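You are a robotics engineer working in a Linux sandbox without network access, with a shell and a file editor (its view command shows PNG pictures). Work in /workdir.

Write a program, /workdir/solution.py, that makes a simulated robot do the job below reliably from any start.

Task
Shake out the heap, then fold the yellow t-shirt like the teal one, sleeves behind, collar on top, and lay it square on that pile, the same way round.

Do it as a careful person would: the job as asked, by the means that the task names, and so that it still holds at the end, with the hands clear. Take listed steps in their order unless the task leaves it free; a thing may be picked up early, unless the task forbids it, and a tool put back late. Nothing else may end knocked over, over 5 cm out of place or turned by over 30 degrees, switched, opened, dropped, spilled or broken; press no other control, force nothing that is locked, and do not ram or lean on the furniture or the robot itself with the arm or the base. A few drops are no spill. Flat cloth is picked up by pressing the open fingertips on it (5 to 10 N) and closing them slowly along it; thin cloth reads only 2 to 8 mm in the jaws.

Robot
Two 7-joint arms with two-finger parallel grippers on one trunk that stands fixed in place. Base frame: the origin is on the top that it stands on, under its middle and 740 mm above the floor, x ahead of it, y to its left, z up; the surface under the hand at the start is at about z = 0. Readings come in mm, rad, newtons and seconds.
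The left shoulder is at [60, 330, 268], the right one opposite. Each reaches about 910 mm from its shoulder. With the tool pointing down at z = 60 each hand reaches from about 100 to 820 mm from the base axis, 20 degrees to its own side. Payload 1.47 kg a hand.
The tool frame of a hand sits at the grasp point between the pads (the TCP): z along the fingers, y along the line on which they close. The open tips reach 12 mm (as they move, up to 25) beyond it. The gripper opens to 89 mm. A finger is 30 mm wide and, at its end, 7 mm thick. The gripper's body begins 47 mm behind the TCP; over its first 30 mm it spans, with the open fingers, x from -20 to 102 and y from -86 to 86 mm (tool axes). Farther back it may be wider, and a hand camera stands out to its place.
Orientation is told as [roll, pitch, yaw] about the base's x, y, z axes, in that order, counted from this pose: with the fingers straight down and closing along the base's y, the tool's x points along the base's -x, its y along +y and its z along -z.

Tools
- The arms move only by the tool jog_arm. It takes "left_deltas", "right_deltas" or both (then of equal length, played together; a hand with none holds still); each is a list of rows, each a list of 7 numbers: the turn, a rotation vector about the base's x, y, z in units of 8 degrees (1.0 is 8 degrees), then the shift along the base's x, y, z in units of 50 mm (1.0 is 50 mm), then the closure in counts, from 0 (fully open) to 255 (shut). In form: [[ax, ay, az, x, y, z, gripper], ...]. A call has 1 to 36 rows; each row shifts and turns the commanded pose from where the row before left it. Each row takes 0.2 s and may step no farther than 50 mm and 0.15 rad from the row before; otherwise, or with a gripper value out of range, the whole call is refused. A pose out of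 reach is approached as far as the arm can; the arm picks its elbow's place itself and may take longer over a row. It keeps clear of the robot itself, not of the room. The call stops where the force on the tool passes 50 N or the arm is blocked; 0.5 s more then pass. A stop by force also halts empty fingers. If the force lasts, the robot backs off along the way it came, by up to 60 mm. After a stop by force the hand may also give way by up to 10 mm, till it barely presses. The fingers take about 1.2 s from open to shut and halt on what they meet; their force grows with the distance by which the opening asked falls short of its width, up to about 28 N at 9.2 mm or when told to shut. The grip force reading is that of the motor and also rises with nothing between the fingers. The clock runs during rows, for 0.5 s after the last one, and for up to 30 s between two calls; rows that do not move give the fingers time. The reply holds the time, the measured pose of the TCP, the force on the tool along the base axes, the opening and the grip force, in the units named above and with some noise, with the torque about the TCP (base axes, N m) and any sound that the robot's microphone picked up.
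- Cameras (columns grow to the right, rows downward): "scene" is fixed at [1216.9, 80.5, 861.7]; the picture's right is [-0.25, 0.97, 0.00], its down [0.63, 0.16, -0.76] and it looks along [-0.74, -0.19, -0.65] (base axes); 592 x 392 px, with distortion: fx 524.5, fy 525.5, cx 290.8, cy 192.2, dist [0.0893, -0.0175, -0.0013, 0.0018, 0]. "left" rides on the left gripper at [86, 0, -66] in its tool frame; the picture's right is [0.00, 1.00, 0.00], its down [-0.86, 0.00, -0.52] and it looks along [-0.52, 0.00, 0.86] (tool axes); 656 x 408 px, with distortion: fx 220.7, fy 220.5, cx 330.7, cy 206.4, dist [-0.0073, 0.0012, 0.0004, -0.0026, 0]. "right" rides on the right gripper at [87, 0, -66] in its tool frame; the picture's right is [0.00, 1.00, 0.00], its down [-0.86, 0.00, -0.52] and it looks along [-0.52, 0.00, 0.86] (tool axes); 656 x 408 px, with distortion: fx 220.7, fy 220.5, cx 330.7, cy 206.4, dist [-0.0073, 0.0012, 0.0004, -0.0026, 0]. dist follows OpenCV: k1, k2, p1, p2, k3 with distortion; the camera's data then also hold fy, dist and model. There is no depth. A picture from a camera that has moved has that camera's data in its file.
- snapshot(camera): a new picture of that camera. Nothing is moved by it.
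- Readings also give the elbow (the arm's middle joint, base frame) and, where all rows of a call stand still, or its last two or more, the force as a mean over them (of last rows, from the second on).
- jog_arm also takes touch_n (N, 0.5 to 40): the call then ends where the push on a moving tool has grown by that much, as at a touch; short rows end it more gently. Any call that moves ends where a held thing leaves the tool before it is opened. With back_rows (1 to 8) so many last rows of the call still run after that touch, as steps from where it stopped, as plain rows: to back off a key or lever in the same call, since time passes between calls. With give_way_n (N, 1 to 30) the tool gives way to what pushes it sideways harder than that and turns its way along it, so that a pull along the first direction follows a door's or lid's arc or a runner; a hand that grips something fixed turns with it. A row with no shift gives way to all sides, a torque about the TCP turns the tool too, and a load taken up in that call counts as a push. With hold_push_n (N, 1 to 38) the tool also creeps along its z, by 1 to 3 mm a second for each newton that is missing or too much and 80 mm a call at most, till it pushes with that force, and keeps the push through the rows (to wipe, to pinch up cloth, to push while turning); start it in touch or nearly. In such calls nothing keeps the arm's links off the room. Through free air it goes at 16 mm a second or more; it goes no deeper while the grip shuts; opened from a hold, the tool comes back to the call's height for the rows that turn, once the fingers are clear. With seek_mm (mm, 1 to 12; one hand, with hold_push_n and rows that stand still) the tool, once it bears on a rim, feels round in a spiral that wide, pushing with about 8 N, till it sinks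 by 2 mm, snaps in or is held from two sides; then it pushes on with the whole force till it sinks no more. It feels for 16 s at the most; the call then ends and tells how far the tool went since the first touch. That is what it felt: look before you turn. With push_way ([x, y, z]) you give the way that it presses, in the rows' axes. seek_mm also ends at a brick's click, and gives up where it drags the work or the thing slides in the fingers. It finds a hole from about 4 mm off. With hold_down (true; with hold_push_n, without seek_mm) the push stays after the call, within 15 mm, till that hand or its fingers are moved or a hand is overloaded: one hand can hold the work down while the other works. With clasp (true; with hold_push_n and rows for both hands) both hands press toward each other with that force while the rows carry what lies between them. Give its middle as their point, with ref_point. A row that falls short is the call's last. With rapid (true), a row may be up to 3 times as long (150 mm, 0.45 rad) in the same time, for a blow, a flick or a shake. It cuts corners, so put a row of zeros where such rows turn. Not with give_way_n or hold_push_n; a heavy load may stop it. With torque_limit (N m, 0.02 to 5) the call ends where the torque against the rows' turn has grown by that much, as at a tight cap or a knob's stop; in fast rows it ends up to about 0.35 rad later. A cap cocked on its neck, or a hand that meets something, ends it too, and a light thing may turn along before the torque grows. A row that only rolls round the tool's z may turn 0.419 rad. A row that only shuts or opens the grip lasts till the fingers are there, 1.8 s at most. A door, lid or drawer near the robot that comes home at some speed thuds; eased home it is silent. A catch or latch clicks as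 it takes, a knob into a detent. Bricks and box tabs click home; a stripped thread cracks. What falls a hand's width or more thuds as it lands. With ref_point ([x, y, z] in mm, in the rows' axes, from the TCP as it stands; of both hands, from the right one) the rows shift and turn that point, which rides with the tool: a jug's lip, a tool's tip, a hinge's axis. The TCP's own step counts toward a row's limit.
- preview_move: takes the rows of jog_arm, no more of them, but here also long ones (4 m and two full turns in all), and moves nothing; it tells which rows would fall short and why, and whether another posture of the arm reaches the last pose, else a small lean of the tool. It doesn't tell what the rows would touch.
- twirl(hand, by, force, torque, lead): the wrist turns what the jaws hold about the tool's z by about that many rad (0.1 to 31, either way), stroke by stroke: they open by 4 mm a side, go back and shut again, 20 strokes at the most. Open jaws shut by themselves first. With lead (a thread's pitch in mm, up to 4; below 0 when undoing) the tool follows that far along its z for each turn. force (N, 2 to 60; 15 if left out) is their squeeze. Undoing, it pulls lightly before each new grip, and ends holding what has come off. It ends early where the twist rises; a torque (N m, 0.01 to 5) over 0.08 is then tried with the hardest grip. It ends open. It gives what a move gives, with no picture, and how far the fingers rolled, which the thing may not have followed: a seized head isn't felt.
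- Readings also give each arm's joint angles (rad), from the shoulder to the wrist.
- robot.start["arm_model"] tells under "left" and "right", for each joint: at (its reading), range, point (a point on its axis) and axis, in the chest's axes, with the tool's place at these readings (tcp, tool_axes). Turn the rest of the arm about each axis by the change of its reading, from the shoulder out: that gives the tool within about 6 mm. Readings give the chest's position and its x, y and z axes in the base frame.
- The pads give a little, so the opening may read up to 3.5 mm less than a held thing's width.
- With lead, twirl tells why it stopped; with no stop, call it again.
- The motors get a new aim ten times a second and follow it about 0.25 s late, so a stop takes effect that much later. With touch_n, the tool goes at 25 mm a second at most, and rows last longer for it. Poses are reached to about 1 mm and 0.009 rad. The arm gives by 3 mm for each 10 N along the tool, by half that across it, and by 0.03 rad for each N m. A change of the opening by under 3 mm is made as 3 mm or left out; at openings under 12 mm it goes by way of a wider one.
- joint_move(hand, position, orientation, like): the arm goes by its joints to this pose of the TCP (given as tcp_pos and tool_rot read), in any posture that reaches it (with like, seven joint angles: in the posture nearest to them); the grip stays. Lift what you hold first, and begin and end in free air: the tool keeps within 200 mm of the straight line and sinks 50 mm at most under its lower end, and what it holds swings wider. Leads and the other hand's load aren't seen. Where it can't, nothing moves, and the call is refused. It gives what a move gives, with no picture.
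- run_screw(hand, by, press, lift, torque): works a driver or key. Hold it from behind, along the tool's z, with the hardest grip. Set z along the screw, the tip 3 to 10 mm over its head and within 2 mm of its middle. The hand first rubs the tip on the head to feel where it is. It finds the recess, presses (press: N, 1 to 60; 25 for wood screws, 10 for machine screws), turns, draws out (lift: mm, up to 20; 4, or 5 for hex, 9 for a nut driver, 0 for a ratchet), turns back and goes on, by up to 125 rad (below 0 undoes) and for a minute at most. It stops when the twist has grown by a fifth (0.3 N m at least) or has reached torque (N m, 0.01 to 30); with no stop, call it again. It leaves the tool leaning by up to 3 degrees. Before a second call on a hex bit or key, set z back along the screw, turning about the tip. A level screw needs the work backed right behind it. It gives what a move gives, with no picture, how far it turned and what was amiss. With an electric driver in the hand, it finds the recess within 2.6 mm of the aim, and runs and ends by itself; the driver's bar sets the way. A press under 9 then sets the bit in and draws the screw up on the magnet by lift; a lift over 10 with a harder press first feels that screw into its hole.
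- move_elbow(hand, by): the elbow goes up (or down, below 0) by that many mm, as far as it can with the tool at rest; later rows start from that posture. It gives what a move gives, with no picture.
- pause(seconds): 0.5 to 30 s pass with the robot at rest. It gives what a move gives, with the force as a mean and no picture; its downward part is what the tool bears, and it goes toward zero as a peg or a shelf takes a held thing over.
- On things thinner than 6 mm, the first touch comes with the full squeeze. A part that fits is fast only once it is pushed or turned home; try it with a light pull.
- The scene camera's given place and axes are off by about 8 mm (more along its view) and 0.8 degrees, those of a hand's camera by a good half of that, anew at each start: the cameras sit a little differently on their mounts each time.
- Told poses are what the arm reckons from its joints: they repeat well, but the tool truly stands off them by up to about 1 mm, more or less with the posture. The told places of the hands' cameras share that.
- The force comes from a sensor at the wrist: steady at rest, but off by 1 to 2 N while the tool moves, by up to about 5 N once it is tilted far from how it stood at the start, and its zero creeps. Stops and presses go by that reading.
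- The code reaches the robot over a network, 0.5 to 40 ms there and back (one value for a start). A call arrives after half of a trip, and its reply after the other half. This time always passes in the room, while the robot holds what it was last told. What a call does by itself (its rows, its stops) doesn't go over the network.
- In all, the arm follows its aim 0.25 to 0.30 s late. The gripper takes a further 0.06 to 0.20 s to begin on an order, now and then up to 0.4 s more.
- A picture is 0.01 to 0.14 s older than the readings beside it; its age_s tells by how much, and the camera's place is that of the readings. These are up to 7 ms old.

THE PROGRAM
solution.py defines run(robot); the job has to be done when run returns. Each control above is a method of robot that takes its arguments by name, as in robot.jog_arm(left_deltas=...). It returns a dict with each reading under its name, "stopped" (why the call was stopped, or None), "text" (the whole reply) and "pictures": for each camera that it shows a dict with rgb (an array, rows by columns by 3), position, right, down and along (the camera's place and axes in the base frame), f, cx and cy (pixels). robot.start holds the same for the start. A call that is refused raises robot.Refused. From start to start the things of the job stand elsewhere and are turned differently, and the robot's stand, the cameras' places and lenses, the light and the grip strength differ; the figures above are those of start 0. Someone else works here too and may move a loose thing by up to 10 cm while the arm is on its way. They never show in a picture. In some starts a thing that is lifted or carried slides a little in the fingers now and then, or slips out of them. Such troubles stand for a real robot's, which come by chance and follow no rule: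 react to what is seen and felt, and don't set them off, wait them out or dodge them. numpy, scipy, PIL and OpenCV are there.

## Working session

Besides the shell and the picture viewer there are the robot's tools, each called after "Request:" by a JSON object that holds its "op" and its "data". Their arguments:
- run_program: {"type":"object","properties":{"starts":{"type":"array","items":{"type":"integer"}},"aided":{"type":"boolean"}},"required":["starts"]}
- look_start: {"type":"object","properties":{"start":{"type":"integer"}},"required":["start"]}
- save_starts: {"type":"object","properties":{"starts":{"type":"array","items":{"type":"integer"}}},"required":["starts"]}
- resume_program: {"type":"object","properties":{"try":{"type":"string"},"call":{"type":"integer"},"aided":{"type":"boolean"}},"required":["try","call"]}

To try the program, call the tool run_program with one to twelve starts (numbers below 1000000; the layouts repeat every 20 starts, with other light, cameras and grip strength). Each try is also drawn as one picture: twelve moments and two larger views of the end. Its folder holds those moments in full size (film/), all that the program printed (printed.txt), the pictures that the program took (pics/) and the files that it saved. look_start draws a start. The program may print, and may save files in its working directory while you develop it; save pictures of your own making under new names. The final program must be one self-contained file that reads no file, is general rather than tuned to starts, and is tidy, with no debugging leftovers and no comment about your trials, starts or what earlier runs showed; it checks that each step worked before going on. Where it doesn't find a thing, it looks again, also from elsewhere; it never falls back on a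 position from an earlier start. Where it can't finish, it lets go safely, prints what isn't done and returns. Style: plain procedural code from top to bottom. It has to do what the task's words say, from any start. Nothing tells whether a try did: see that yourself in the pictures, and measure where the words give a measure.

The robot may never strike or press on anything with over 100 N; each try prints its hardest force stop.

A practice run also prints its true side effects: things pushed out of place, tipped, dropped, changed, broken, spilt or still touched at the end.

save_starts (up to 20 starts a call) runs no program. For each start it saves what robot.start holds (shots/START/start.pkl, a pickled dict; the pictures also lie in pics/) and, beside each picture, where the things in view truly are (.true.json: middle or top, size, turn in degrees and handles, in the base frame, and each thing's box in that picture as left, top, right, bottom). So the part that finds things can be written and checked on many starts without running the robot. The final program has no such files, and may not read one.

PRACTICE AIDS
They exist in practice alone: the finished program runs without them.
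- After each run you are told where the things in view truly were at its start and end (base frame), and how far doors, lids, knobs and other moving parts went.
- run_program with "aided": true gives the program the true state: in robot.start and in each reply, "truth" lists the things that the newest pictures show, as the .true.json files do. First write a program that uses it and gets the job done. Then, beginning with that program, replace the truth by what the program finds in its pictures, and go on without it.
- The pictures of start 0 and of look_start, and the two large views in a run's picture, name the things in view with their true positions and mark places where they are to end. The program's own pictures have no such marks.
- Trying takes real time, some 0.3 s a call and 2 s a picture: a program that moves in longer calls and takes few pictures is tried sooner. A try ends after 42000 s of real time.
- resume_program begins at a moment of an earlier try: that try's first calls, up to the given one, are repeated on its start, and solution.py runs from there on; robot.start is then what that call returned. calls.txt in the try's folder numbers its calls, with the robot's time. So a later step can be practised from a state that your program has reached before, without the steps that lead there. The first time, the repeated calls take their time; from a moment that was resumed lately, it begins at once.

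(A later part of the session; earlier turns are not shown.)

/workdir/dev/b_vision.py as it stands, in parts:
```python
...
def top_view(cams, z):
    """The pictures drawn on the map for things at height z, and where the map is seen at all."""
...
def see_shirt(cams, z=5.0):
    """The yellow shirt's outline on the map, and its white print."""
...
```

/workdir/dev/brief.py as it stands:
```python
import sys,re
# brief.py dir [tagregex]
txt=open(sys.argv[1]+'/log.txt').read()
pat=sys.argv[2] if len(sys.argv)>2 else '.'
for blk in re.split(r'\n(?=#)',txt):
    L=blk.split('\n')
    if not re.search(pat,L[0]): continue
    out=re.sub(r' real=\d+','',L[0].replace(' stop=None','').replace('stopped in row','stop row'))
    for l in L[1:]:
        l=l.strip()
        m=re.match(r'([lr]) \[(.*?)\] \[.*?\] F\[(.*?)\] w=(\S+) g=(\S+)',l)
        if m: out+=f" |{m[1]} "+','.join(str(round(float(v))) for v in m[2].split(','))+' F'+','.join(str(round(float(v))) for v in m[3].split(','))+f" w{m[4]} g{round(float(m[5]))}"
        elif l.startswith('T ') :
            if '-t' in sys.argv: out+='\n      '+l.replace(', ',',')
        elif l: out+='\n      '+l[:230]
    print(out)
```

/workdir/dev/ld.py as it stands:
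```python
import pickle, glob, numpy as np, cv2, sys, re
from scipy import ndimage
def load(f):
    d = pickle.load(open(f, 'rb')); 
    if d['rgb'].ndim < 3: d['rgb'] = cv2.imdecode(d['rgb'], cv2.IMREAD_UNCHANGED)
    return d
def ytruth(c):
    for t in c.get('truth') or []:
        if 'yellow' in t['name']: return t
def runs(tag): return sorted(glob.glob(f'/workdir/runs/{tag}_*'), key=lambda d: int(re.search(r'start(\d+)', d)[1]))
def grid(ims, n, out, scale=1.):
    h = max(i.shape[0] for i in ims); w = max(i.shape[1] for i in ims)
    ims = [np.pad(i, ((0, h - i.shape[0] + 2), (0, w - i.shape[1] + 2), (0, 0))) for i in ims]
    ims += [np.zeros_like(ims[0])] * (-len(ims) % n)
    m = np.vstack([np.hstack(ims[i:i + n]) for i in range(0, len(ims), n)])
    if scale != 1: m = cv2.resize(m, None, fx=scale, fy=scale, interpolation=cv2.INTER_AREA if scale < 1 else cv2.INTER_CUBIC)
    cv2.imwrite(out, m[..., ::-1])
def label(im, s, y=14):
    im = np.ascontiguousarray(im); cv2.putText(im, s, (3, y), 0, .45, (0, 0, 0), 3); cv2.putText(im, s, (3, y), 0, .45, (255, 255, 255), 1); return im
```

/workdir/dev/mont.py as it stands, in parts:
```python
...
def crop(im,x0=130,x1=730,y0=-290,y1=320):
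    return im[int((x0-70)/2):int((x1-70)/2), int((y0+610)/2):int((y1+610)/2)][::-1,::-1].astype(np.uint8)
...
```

View /workdir/tmp/m0.png

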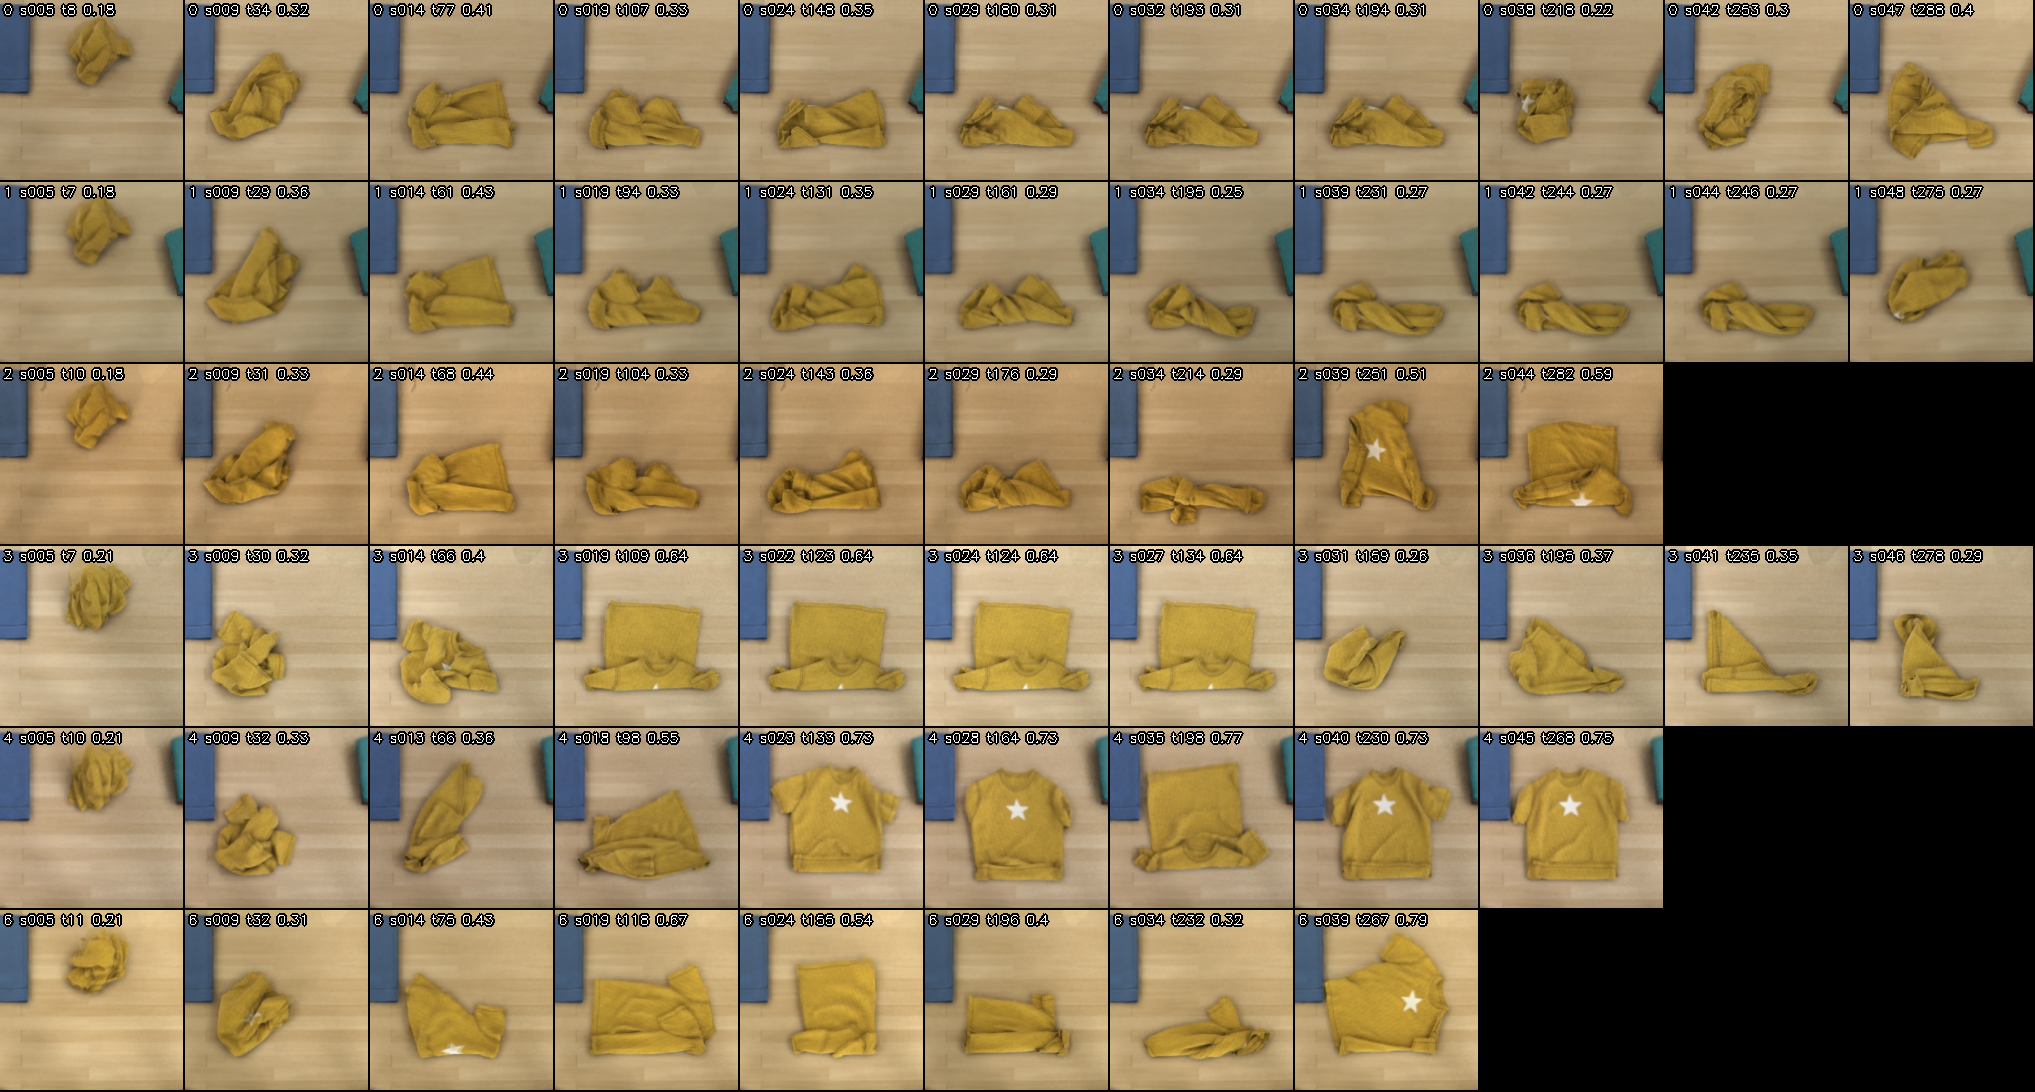

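```bash
cd /workdir; python3 dev/mont.py 008 7,8,12,13,14,16; python3 dev/brief.py runs/008_start4 shoulders | cut -c1-220 | head -50
```

```text
#93 [spread_by_shoulders.spread.pinch] PIC s030 left
      RET drift [-2.0, 6.0]
#94 [spread_by_shoulders.spread.pinch] PIC s031 right
      RET drift [-4.0, 8.0]
#95 [spread_by_shoulders.spread.pinch] t=170.1 |l 526,172,32 F0,0,0 w33.3 g0 |r 514,-130,32 F0,0,0 w34.0 g0
#96 [spread_by_shoulders.spread.pinch] t=172.4 |l 527,156,27 F0,2,6 w4.1 g7 |r 516,-114,26 F0,-1,6 w1.9 g27
#97 [spread_by_shoulders.spread.pinch] t=175.0 |l 527,156,27 F0,-1,3 w3.3 g28 |r 516,-114,26 F0,-1,6 w1.9 g28
#98 [shake_out.spread_by_shoulders.spread] t=179.2 |l 690,142,443 F0,0,0 w3.3 g27 |r 690,-122,442 F0,0,0 w1.9 g28
#99 [shake_out.spread_by_shoulders.spread] t=181.6 stop=stop row 8 (right hand): the force on the tool changed |l 692,174,447 F0,-2,0 w3.3 g28 |r 692,-152,448 F0,2,0 w1.9 g28
#100 [shake_out.spread_by_shoulders.spread] t=182.6 |l 693,169,448 F0,-1,0 w3.3 g28 |r 692,-148,448 F0,1,0 w1.9 g28
#102 [spread_by_shoulders.spread.shake] PIC s032 scene
#103 [shake_out.spread_by_shoulders.spread] t=189.1 |l 289,166,34 F1,-1,1 w3.3 g28 |r 290,-146,33 F1,1,1 w1.9 g28
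#104 [spread_by_shoulders.spread.release] PIC s033 left
#105 [spread_by_shoulders.spread.release] PIC s034 right
#149 [spread_by_shoulders.spread.pinch] PIC s047 left
      RET drift [0.0, 0.0]
#150 [spread_by_shoulders.spread.pinch] PIC s048 right
      RET drift [-8.0, 8.0]
#151 [spread_by_shoulders.spread.pinch] t=273.3 |l 518,165,32 F0,0,0 w34.0 g0 |r 531,-134,32 F0,0,0 w33.7 g0
#152 [spread_by_shoulders.spread.pinch] t=275.7 |l 520,149,27 F0,2,6 w4.1 g8 |r 531,-118,26 F0,-2,5 w3.3 g20
#153 [spread_by_shoulders.spread.pinch] t=277.5 |l 521,149,28 F0,0,3 w3.7 g28 |r 531,-118,26 F0,-2,5 w3.3 g21
#154 [shake_out.spread_by_shoulders.spread] t=280.9 |l 690,141,445 F0,0,0 w3.7 g28 |r 690,-122,444 F0,0,0 w3.3 g20
#155 [shake_out.spread_by_shoulders.spread] t=283.4 stop=stop row 8 (right hand): the force on the tool changed |l 692,174,447 F0,-2,0 w3.7 g28 |r 693,-154,447 F0,2,0 w3.3 g20
#156 [shake_out.spread_by_shoulders.spread] t=284.2 |l 693,170,447 F0,-1,0 w3.7 g28 |r 692,-150,449 F0,2,0 w3.3 g20
#158 [spread_by_shoulders.spread.shake] PIC s049 scene
#159 [shake_out.spread_by_shoulders.spread] t=291.3 |l 289,166,34 F1,-1,1 w3.7 g28 |r 288,-147,34 F1,1,0 w3.3 g20
      TIME UP
```

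View /workdir/tmp/m0.png

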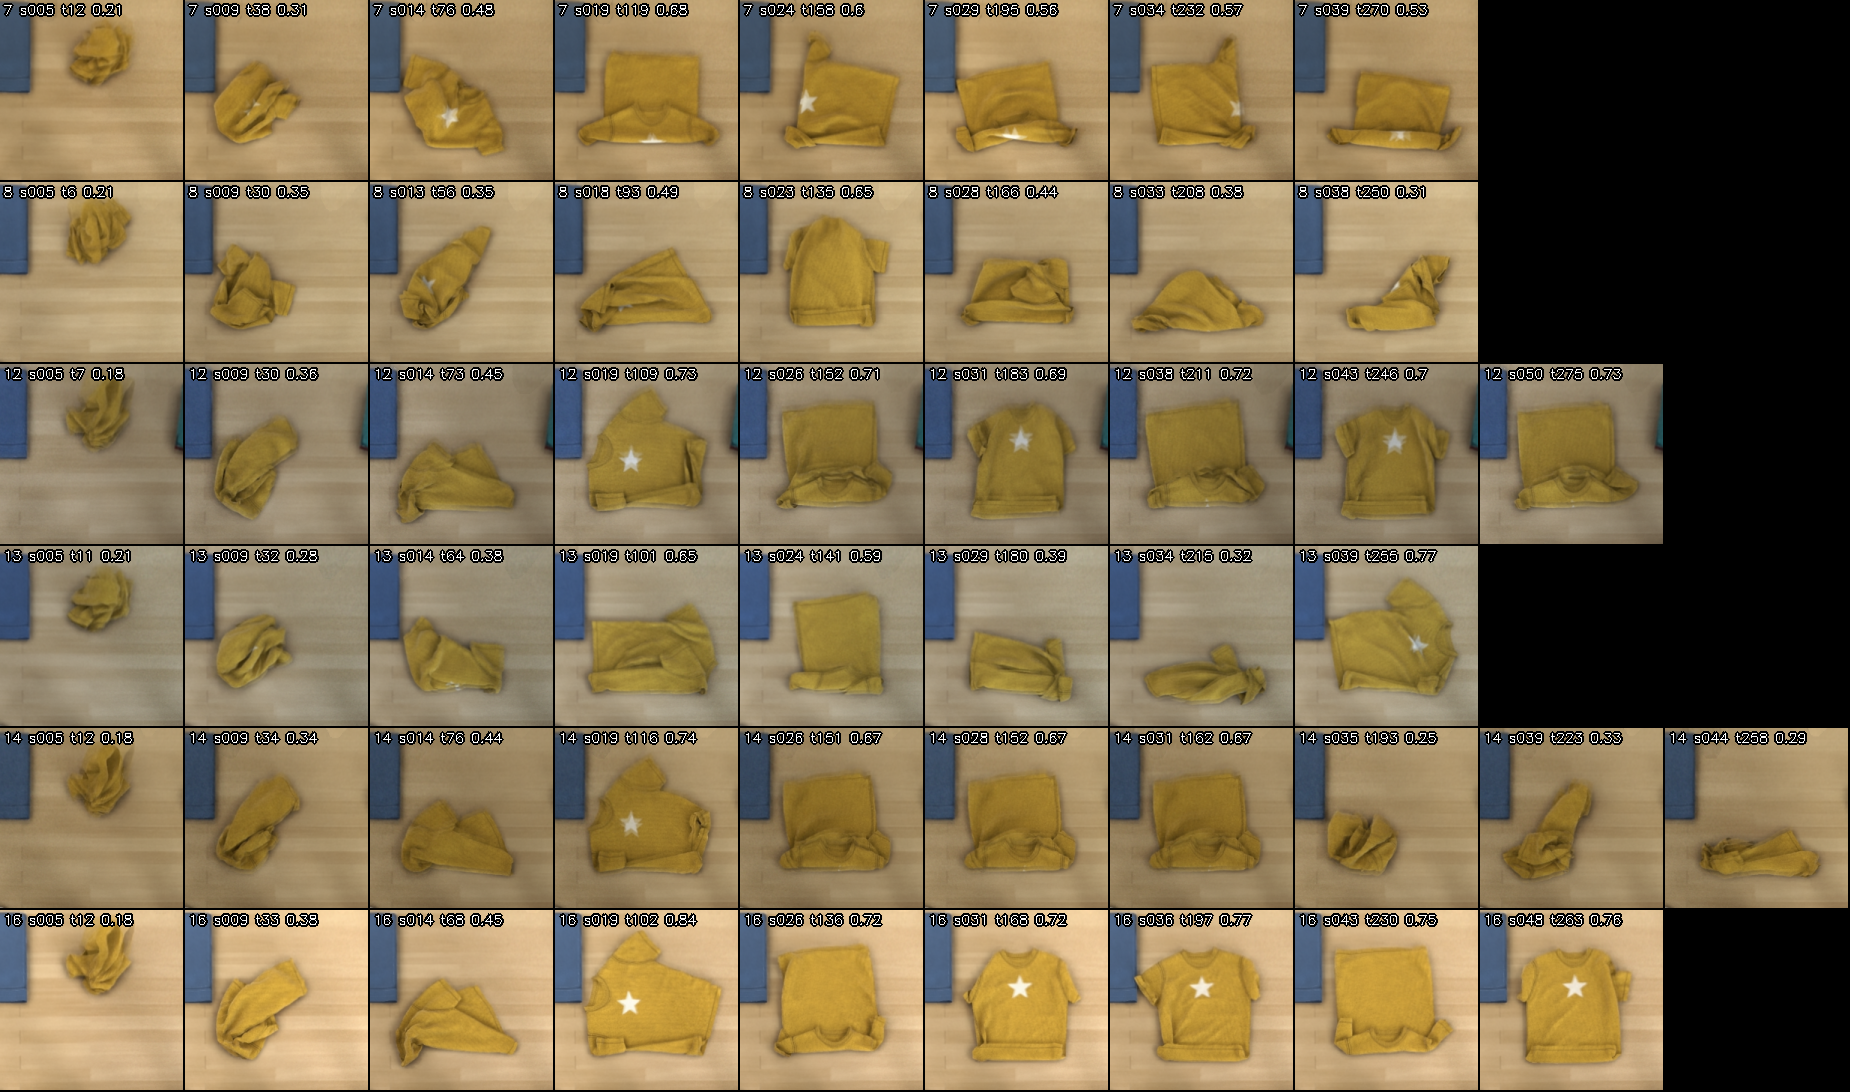

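```bash
cd /workdir; cat dev/ld.py; cat > tmp/v1.py <<'E'
exec(open('/workdir/dev/ld.py').read())
import sys
d=sys.argv[1]; ims=[]
for n in sys.argv[2].split(','):
    f=glob.glob(f'/workdir/runs/{d}/s{int(n):03d}_*.pkl')[0]; c=load(f); im=np.array(c['rgb'])
    im=cv2.resize(im,(656,408)) if im.shape[1]!=656 else im
    ims.append(label(im.copy(),f.split('/')[-1]))
grid(ims,3,'/workdir/tmp/m1.png')
E
python3 tmp/v1.py 008_start4 25,27,28,30,32,33,34,35,37
```

```text
import pickle, glob, numpy as np, cv2, sys, re
from scipy import ndimage
def load(f):
    d = pickle.load(open(f, 'rb')); 
    if d['rgb'].ndim < 3: d['rgb'] = cv2.imdecode(d['rgb'], cv2.IMREAD_UNCHANGED)
    return d
def ytruth(c):
    for t in c.get('truth') or []:
        if 'yellow' in t['name']: return t
def runs(tag): return sorted(glob.glob(f'/workdir/runs/{tag}_*'), key=lambda d: int(re.search(r'start(\d+)', d)[1]))
def grid(ims, n, out, scale=1.):
    h = max(i.shape[0] for i in ims); w = max(i.shape[1] for i in ims)
    ims = [np.pad(i, ((0, h - i.shape[0] + 2), (0, w - i.shape[1] + 2), (0, 0))) for i in ims]
    ims += [np.zeros_like(ims[0])] * (-len(ims) % n)
    m = np.vstack([np.hstack(ims[i:i + n]) for i in range(0, len(ims), n)])
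    if scale != 1: m = cv2.resize(m, None, fx=scale, fy=scale, interpolation=cv2.INTER_AREA if scale < 1 else cv2.INTER_CUBIC)
    cv2.imwrite(out, m[..., ::-1])
def label(im, s, y=14):
    im = np.ascontiguousarray(im); cv2.putText(im, s, (3, y), 0, .45, (0, 0, 0), 3); cv2.putText(im, s, (3, y), 0, .45, (255, 255, 255), 1); return im
```

View /workdir/tmp/m1.png

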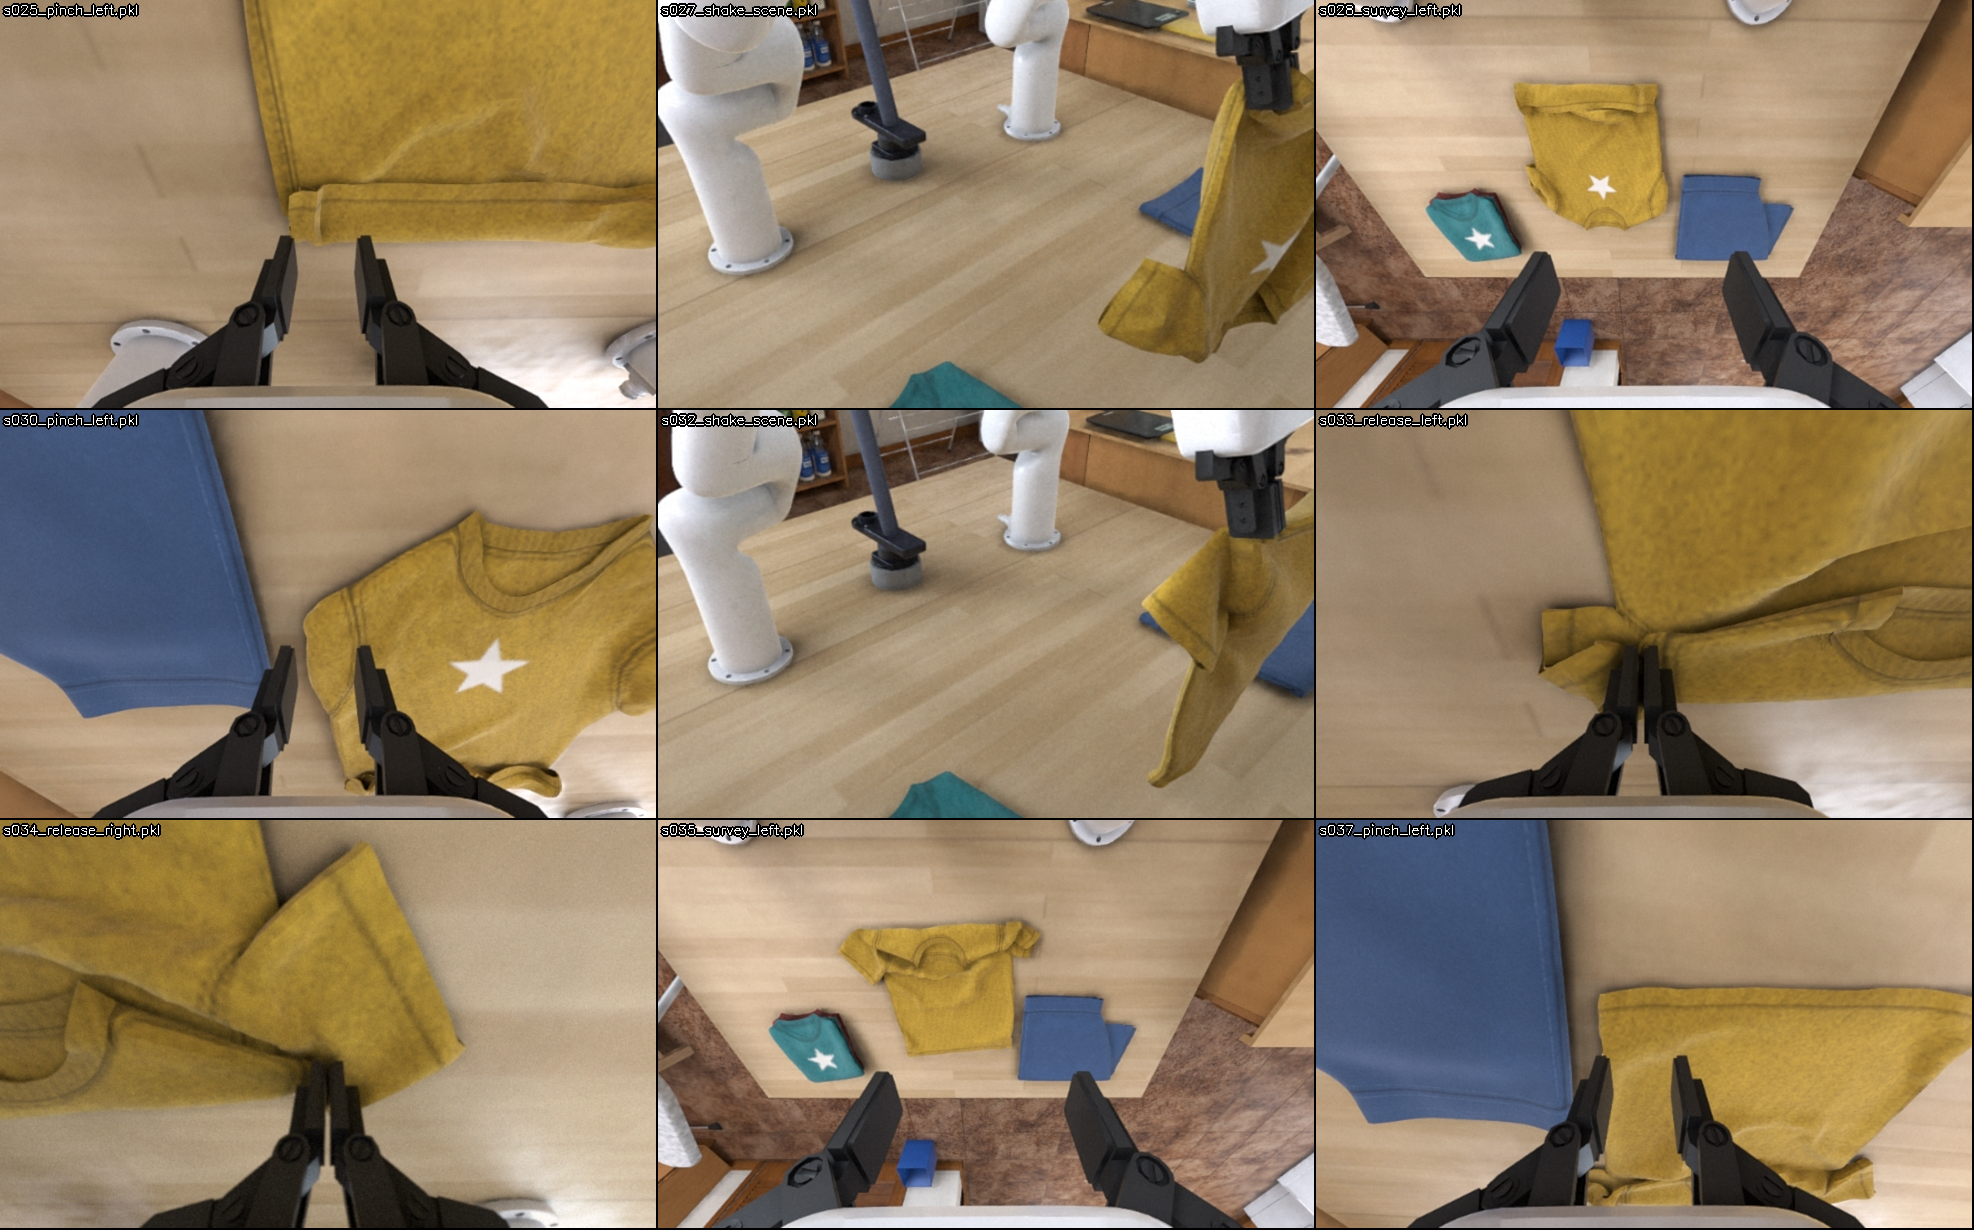

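```bash
cd /workdir; ls runs/007_start0 | grep -v pkl; ls runs/008_start0 | grep -v pkl; ls tmp | head -50; python3 dev/mont.py 007 all 0.5 1:9
```

```text
calls.txt
film
film.png
log.txt
pics
printed.txt
solution.py
calls.txt
film
film.png
log.txt
pics
printed.txt
solution.py
arms.txt
m0.png
m1.png
mock_start0
mock_start1
mock_start3
mock_start4
mock_start6
t.py
t1.py
v.py
v1.py
```

View /workdir/tmp/m0.png

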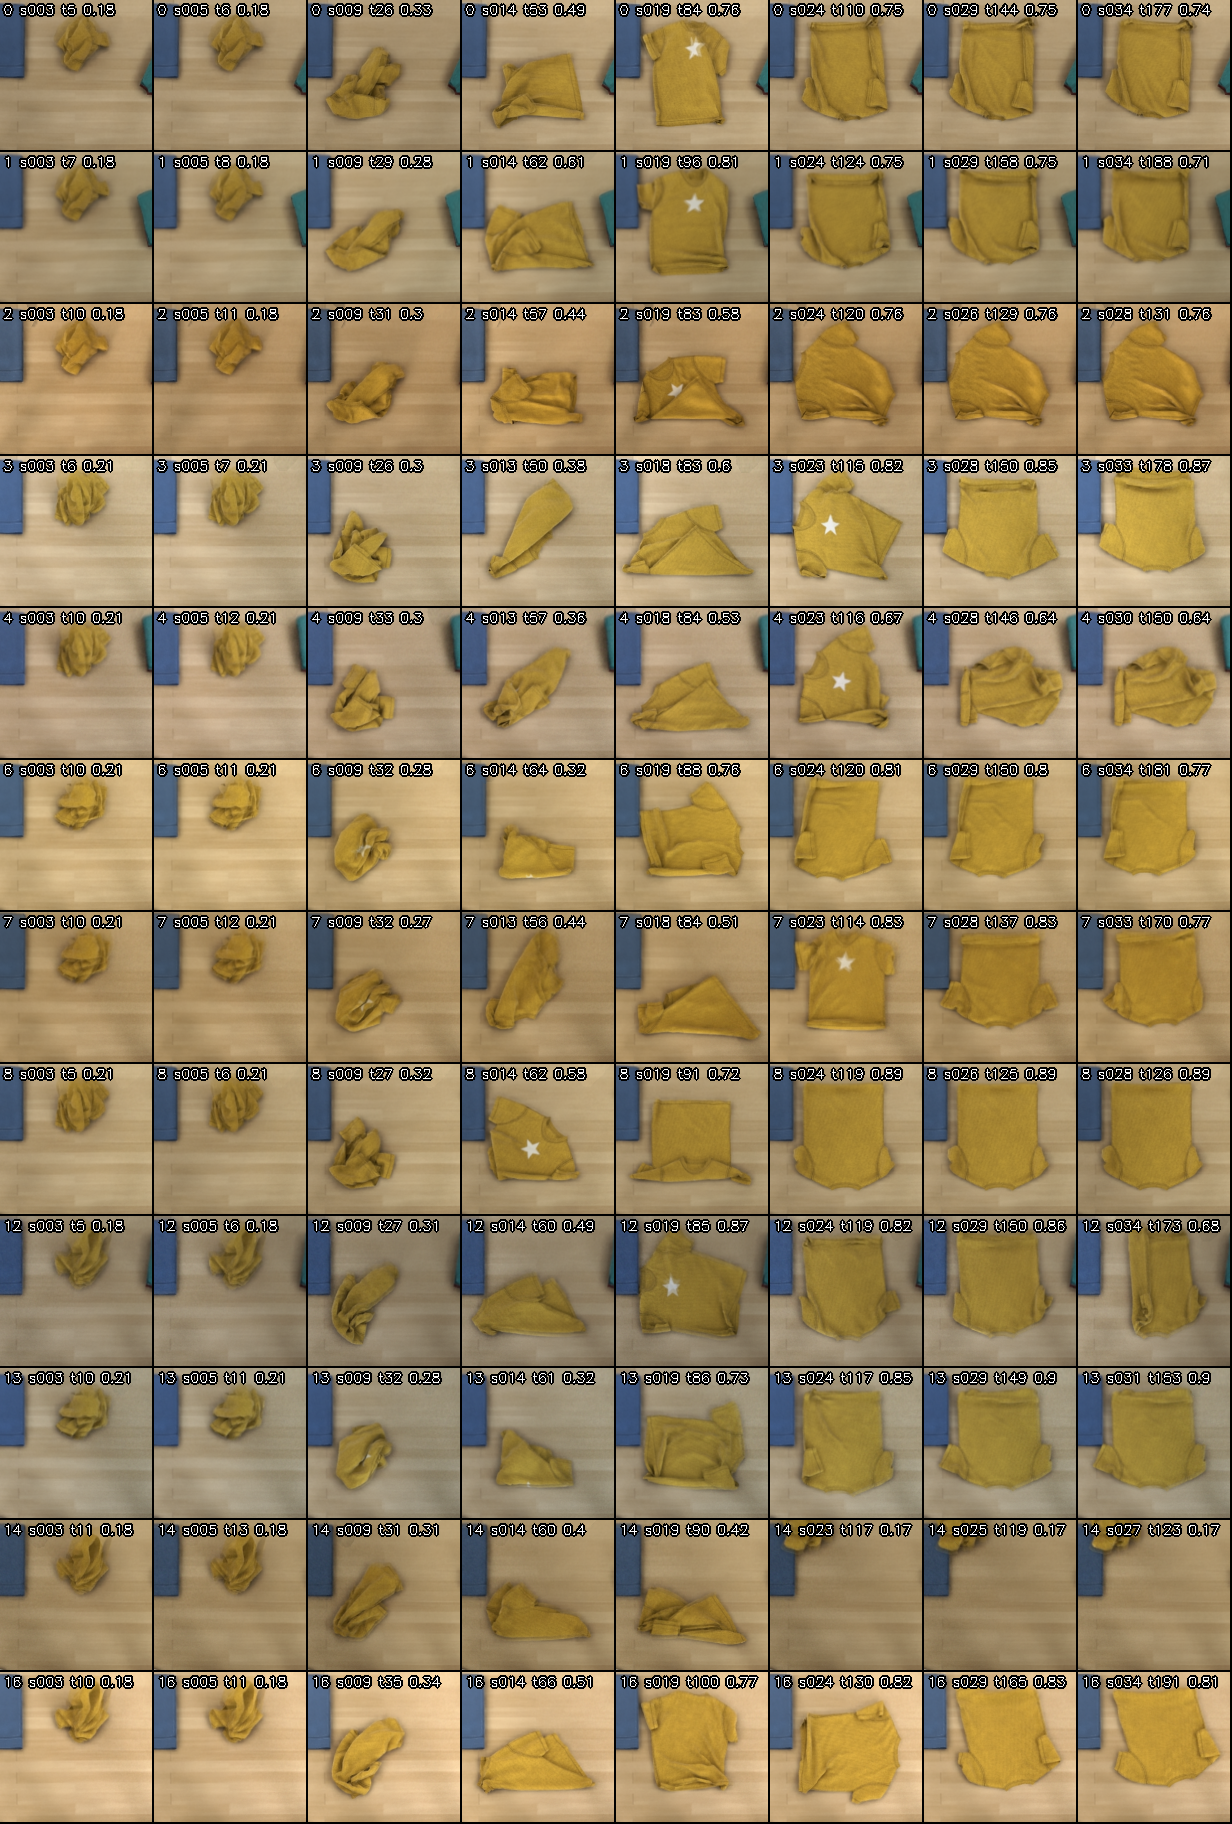

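```bash
cd /workdir; awk '/^def pinch/,/^def fold_over/' runs/007_start0/solution.py
```

```text
def pinch(way, view, opening):
    """Pinches up the cloth at a way on the table, after a close look that it still lies there."""
    travel({hand: way[hand] + (0, 0, 55, 0, 0, 0) for hand in way}, opening)
    way = {hand: way[hand] + np.r_[drift(view, see_shirt([picture(hand)], view["z"]), way[hand][:2]), 0, 0, 0, 0]
           for hand in way}
    go([way], step=35)
    still = {hand: pose_of(hand) for hand in way}
    go([still] * 9, [opening] * 4 + list(np.linspace(opening, SHUT, 6)[1:]), hold_push_n=6)
    if not all(holds(hand) for hand in way):
        raise Trouble("the fingers closed on nothing")


def release(hands, away=(0, 0), opening=40):
    """Opens the fingers and draws them off the cloth."""
    go([{hand: pose_of(hand) for hand in hands},
        {hand: shifted(hand, (*away, 25)) for hand in hands},
        {hand: pose(hand, pose_of(hand)[:2] + away, pose_of(hand)[2] + 70) for hand in hands}], opening)


def shake(hands):
    up, down = ({hand: shifted(hand, (0, 0, z)) for hand in hands} for z in (0, -90))
    go([down, down, up, up] * 2, step=140)


# ---------------------------------------------------------------- shaking out

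def look(z=5.0):
    """A view of the whole shirt; if it isn't in sight, the hands look again from farther out."""
    cams = survey()
    if area(see_shirt(cams, z)["mask"]) < 8000:
        travel({hand: pose(hand, (430, 300 * SIDE[hand]), 425, 30 * SIDE[hand]) for hand in HANDS})
        cams += [picture(hand) for hand in HANDS]
    view = see_shirt(cams, z)
    if area(view["mask"]) < 8000:
        raise Trouble("the yellow shirt is not in sight")
    return view


def free_lane(view):
    """The y at which the spread shirt keeps clearest of the other things."""
    taken = ndimage.binary_dilation(view["others"], iterations=12)
    return min(range(-80, 121, 5),
               key=lambda y: area(taken & drawn(to_table((HEM_X, y, 180), OUTLINE))) + 10 * abs(y - 20))


def drag_out(hand):
    """Lifts the shirt in one hand, shakes it and lays it out lengthwise. Gives the end that was held."""
    side, other = SIDE[hand], OTHER[hand]
    end = np.array([280, 170 * side])
    go([{hand: shifted(hand, (0, 0, 120)), other: pose(other, (290, -330 * side), 330, -60 * side)}])
    go([{hand: pose(hand, (590, -110 * side), 470, 60 * side)}], step=70)
    shake([hand])
    go([{hand: pose(hand, end, 30)}])
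    release([hand])
    return end


def lift_heap():
    """Takes the top of the heap in the nearer hand and drags the shirt out."""
    view = look(40.0)
    for _ in range(3):
        spot = MAP[view["mask"]][np.argmax(ndimage.distance_transform_edt(view["mask"])[view["mask"]])]
        hand = "left" if spot[1] > -60 else "right"
        travel({hand: pose(hand, spot, 170, 20 * SIDE[hand]),
                OTHER[hand]: pose(OTHER[hand], (290, -330 * SIDE[hand]), 330, -60 * SIDE[hand])}, 45)
        view = see_shirt([picture(hand)], 40.0)
        if view["mask"][np.linalg.norm(MAP - spot, axis=2) < 25].all():
            break
        if area(view["mask"]) < 8000:
            view = look(40.0)
    for z in (48, 22):
        go([{hand: pose(hand, spot, z)}], 45)
        go([{hand: pose_of(hand)}], SHUT)
        if holds(hand):
            return drag_out(hand)
    pinch({hand: pose(hand, spot, 8)}, look(), 50)
    return drag_out(hand)


def pair(middle, z, across, gap):
    """Both hands on a line, closing at right angles to it. across points from the right hand to the left."""
    return {hand: pose(hand, middle + SIDE[hand] * gap / 2 * toward(across), z, across) for hand in HANDS}


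def spread(view, spots, start, end, height, longest):
    """Takes the shirt at two spots, stretches and shakes it, and lays it down from start to end.

    The first spot is for the left hand. Gives the places where the hands let go.
    """
    start, end = np.array(start, float), np.array(end, float)
    way_out = unit(end - start)
    across, gap = 90 + wrap(angle_of(spots[0] - spots[1]) - 90), np.linalg.norm(spots[0] - spots[1])
    middle, goal = (spots[0] + spots[1]) / 2, 90 if abs(way_out[0]) > 0.7 else 0
    held_gap = np.clip(gap, 245, 420)
    lift = [pair(middle + part * (start - middle), 110 + np.sqrt(part) * (height - 110),
                 across + part * (goal - across), gap + min(4 * part, 1) * (held_gap - gap))
            for part in np.linspace(0, 1, 5)]
    ways = with_yaws([pair(middle, 8, across, gap)] + lift + [pair(end, 15, goal, held_gap)])
    pinch(ways[0], view, 45)
    go(ways[1:-1])
    go([{hand: pose(hand, start + SIDE[hand] * longest / 2 * toward(goal), height) for hand in HANDS}],
       step=5, touch_n=2.5)
    half = {hand: pose_of(hand)[:2] - start - 5 * SIDE[hand] * toward(goal) for hand in HANDS}
    go([{hand: pose(hand, start + half[hand], height) for hand in HANDS}])
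    shake(HANDS)
    go([{hand: pose(hand, end + half[hand] - 90 * way_out, 60) for hand in HANDS},
        {hand: pose(hand, end + half[hand], 14) for hand in HANDS}], step=40)
    release(HANDS, 15 * way_out)
    return [end + half[hand] for hand in HANDS]


def spread_by_next_tip(view, ends, proven):
    """Spreads the shirt from the tip that sticks out farthest and one of the ends last held.

    Gives the ends now held, the new tip first. Only the first proven ends are known to be corners.
    """
    mask, lane = view["mask"], free_lane(view)
    points = MAP[mask]
    line = unit(ends[-1] - ends[0])
    along = (points - ends[0]) @ line
    length = np.linalg.norm(ends[-1] - ends[0])
    depth = np.linalg.norm(points - ends[0] - np.clip(along, 0, length)[:, None] * line, axis=1)
    score = depth + 0.2 * abs(np.clip(along, 0, length) - length / 2)
    tip = inside(mask, points[score > score.max() - 3].mean(0), 24)
    kept = []
    for end in ends:
        nearest = points[np.argmin(np.linalg.norm(points - end, axis=1))]
        kept.append(inside(mask, extreme(mask, end - points.mean(0), nearest, 70), 24))
    for other in sorted(kept[:proven], key=lambda spot: np.linalg.norm(spot - tip)) + kept[proven:]:
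        if np.linalg.norm(other - tip) > 215:
            order = 1 if tip[1] > other[1] else -1
            return spread(view, [tip, other][::order], (680, lane), (280, lane), 410, 600)[::order]
    hand = "left" if tip[1] > 0 else "right"
    pinch(with_yaws([{hand: pose(hand, tip, 8, angle_of(tip - points.mean(0)) + 90)}])[0], view, 45)
    return [drag_out(hand)]


def spread_by_hem(view, frame):
    """Spreads the shirt from its hem: face down with the collar to the robot, or halfway round to that."""
    mask, lane = view["mask"], free_lane(view)
    spots = []
    for side in (1, -1):
        corner = extreme(mask, (-1, side) @ axes(frame), to_table(frame, (0, side * HALF_WIDTH)), 130)
        spots.append(inside(mask, corner, 30))
    if not face_up(view):
        spots.reverse()
    if abs(wrap(angle_of(spots[0] - spots[1]) - 90)) < 106:
        spread(view, spots, (150, lane), (HEM_X - 15, lane), 440, 330)
    else:
        spread(view, spots[::-1], (395, -280), (395, 160), 440, 330)


def face_up(view):
    return area(view["print"]) > 300


def shake_out():
    """Gets the shirt to lie open and face down, with its collar to the robot. Gives that view and its frame."""
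    ends, proven, hem_lays = [], 0, 0
    for _ in range(14):
        view = look()
        frame, fit = fit_outline(view["mask"], OUTLINE)
        ready = not face_up(view) and abs(wrap(frame[2] - 180)) < 15 and abs(frame[0] - HEM_X) < 50
        if ready and fit > 0.88 - 0.03 * hem_lays:
            return view, frame
        if fit > 0.62:
            spread_by_hem(view, frame)
            ends, proven, hem_lays = [], 0, hem_lays + ready
        elif ends:
            ends, proven = spread_by_next_tip(view, ends, max(proven, 1)), min(proven + 1, 2)
        else:
            ends = [lift_heap()]
    raise Trouble("the shirt does not lie open")


# ---------------------------------------------------------------- folding

def fold_over(view, spots, line_point, inward, opening, end_lean):
```

```bash
cd /workdir; for n in 0 1 3 14; do grep -B12 -m1 "TROUBLE in drift" runs/008_start$n/log.txt | grep -E "PIC|TROUBLE|RET drift" | cut -c1-100; done; python3 dev/brief.py runs/008_start14 | sed -n '/#7[6-9] /,/#9[0-5] /p' | cut -c1-200 | head -30; cat > tmp/v2.py <<'E'
exec(open('/workdir/dev/mont.py').read().split("if __name__")[0])
ims=[]
for n,k in ((0,29),(1,39),(3,19)):
    d=f'/workdir/runs/008_start{n}'; F=lambda i: load(glob.glob(f'{d}/s{i:03d}_*.pkl')[0])
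    v=see_shirt([F(k),F(k+1)]); c=F(k+2); w=see_shirt([c])
    ims+= [crop(top_view([F(k),F(k+1)],5.)[0]), crop(top_view([c],5.)[0]), crop(np.dstack([v['mask']*255,w['mask']*255,w['seen']*90]))]
grid(ims,9,'/workdir/tmp/m1.png',.7)
E
python3 tmp/v2.py
```

```text
#95 [shake_out.look.survey] PIC s030 right
#97 [spread_by_next_tip.spread.pinch] PIC s031 left
    TROUBLE in drift the cloth is not where it was
#125 [shake_out.look.survey] PIC s040 right
#127 [spread_by_next_tip.spread.pinch] PIC s041 left
    TROUBLE in drift the cloth is not where it was
#60 [shake_out.look.survey] PIC s020 right
#62 [spread_by_next_tip.spread.pinch] PIC s021 left
    TROUBLE in drift the cloth is not where it was
#76 [spread_by_shoulders.spread.release] PIC s024 left
#77 [spread_by_shoulders.spread.release] PIC s025 right
#78 [spread.release.release] t=145.8 |l 289,189,33 F0,0,0 w35.5 g0 |r 290,-168,33 F0,0,0 w35.5 g0
#79 [spread.release.release] t=146.9 |l 289,188,106 F0,0,0 w35.5 g0 |r 289,-169,106 F0,0,0 w35.5 g0
#80 [look.survey.travel] t=149.5 |l 290,131,451 F0,0,0 w88.7 g0 |r 290,-129,450 F0,0,0 w88.7 g0
#81 [look.survey.straighten_arms] t=151.1 |l 290,131,450 F0,0,0 w88.7 g0 |r 290,-130,450 F0,0,0 w88.7 g0
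#82 [shake_out.look.survey] PIC s026 left
#83 [shake_out.look.survey] PIC s027 right
      RET fit_outline [[610.8, 52.7, 191.3], 0.671]
      RET fit_shoulders [[673.4, -9.7, 185.6], 9.09]
      RET face_up False
      CALL lift_heap []
#84 [look.survey.travel] t=152.2 |l 290,129,450 F0,0,0 w88.7 g0 |r 291,-130,450 F0,0,0 w88.7 g0
#85 [lift_heap.look.survey] PIC s028 left
#86 [lift_heap.look.survey] PIC s029 right
#87 [shake_out.lift_heap.travel] t=153.9 |l 398,8,194 F0,0,0 w44.8 g0 |r 289,-331,353 F0,0,0 w45.2 g0
#88 [shake_out.lift_heap] PIC s030 left
#89 [shake_out.lift_heap] t=155.3 |l 398,9,72 F0,0,0 w44.8 g0 |r 290,-331,354 F0,0,0 w45.2 g0
#90 [shake_out.lift_heap] t=156.6 |l 398,9,72 F0,0,0 w0.0 g16 |r 290,-331,354 F-1,0,0 w45.2 g0
```

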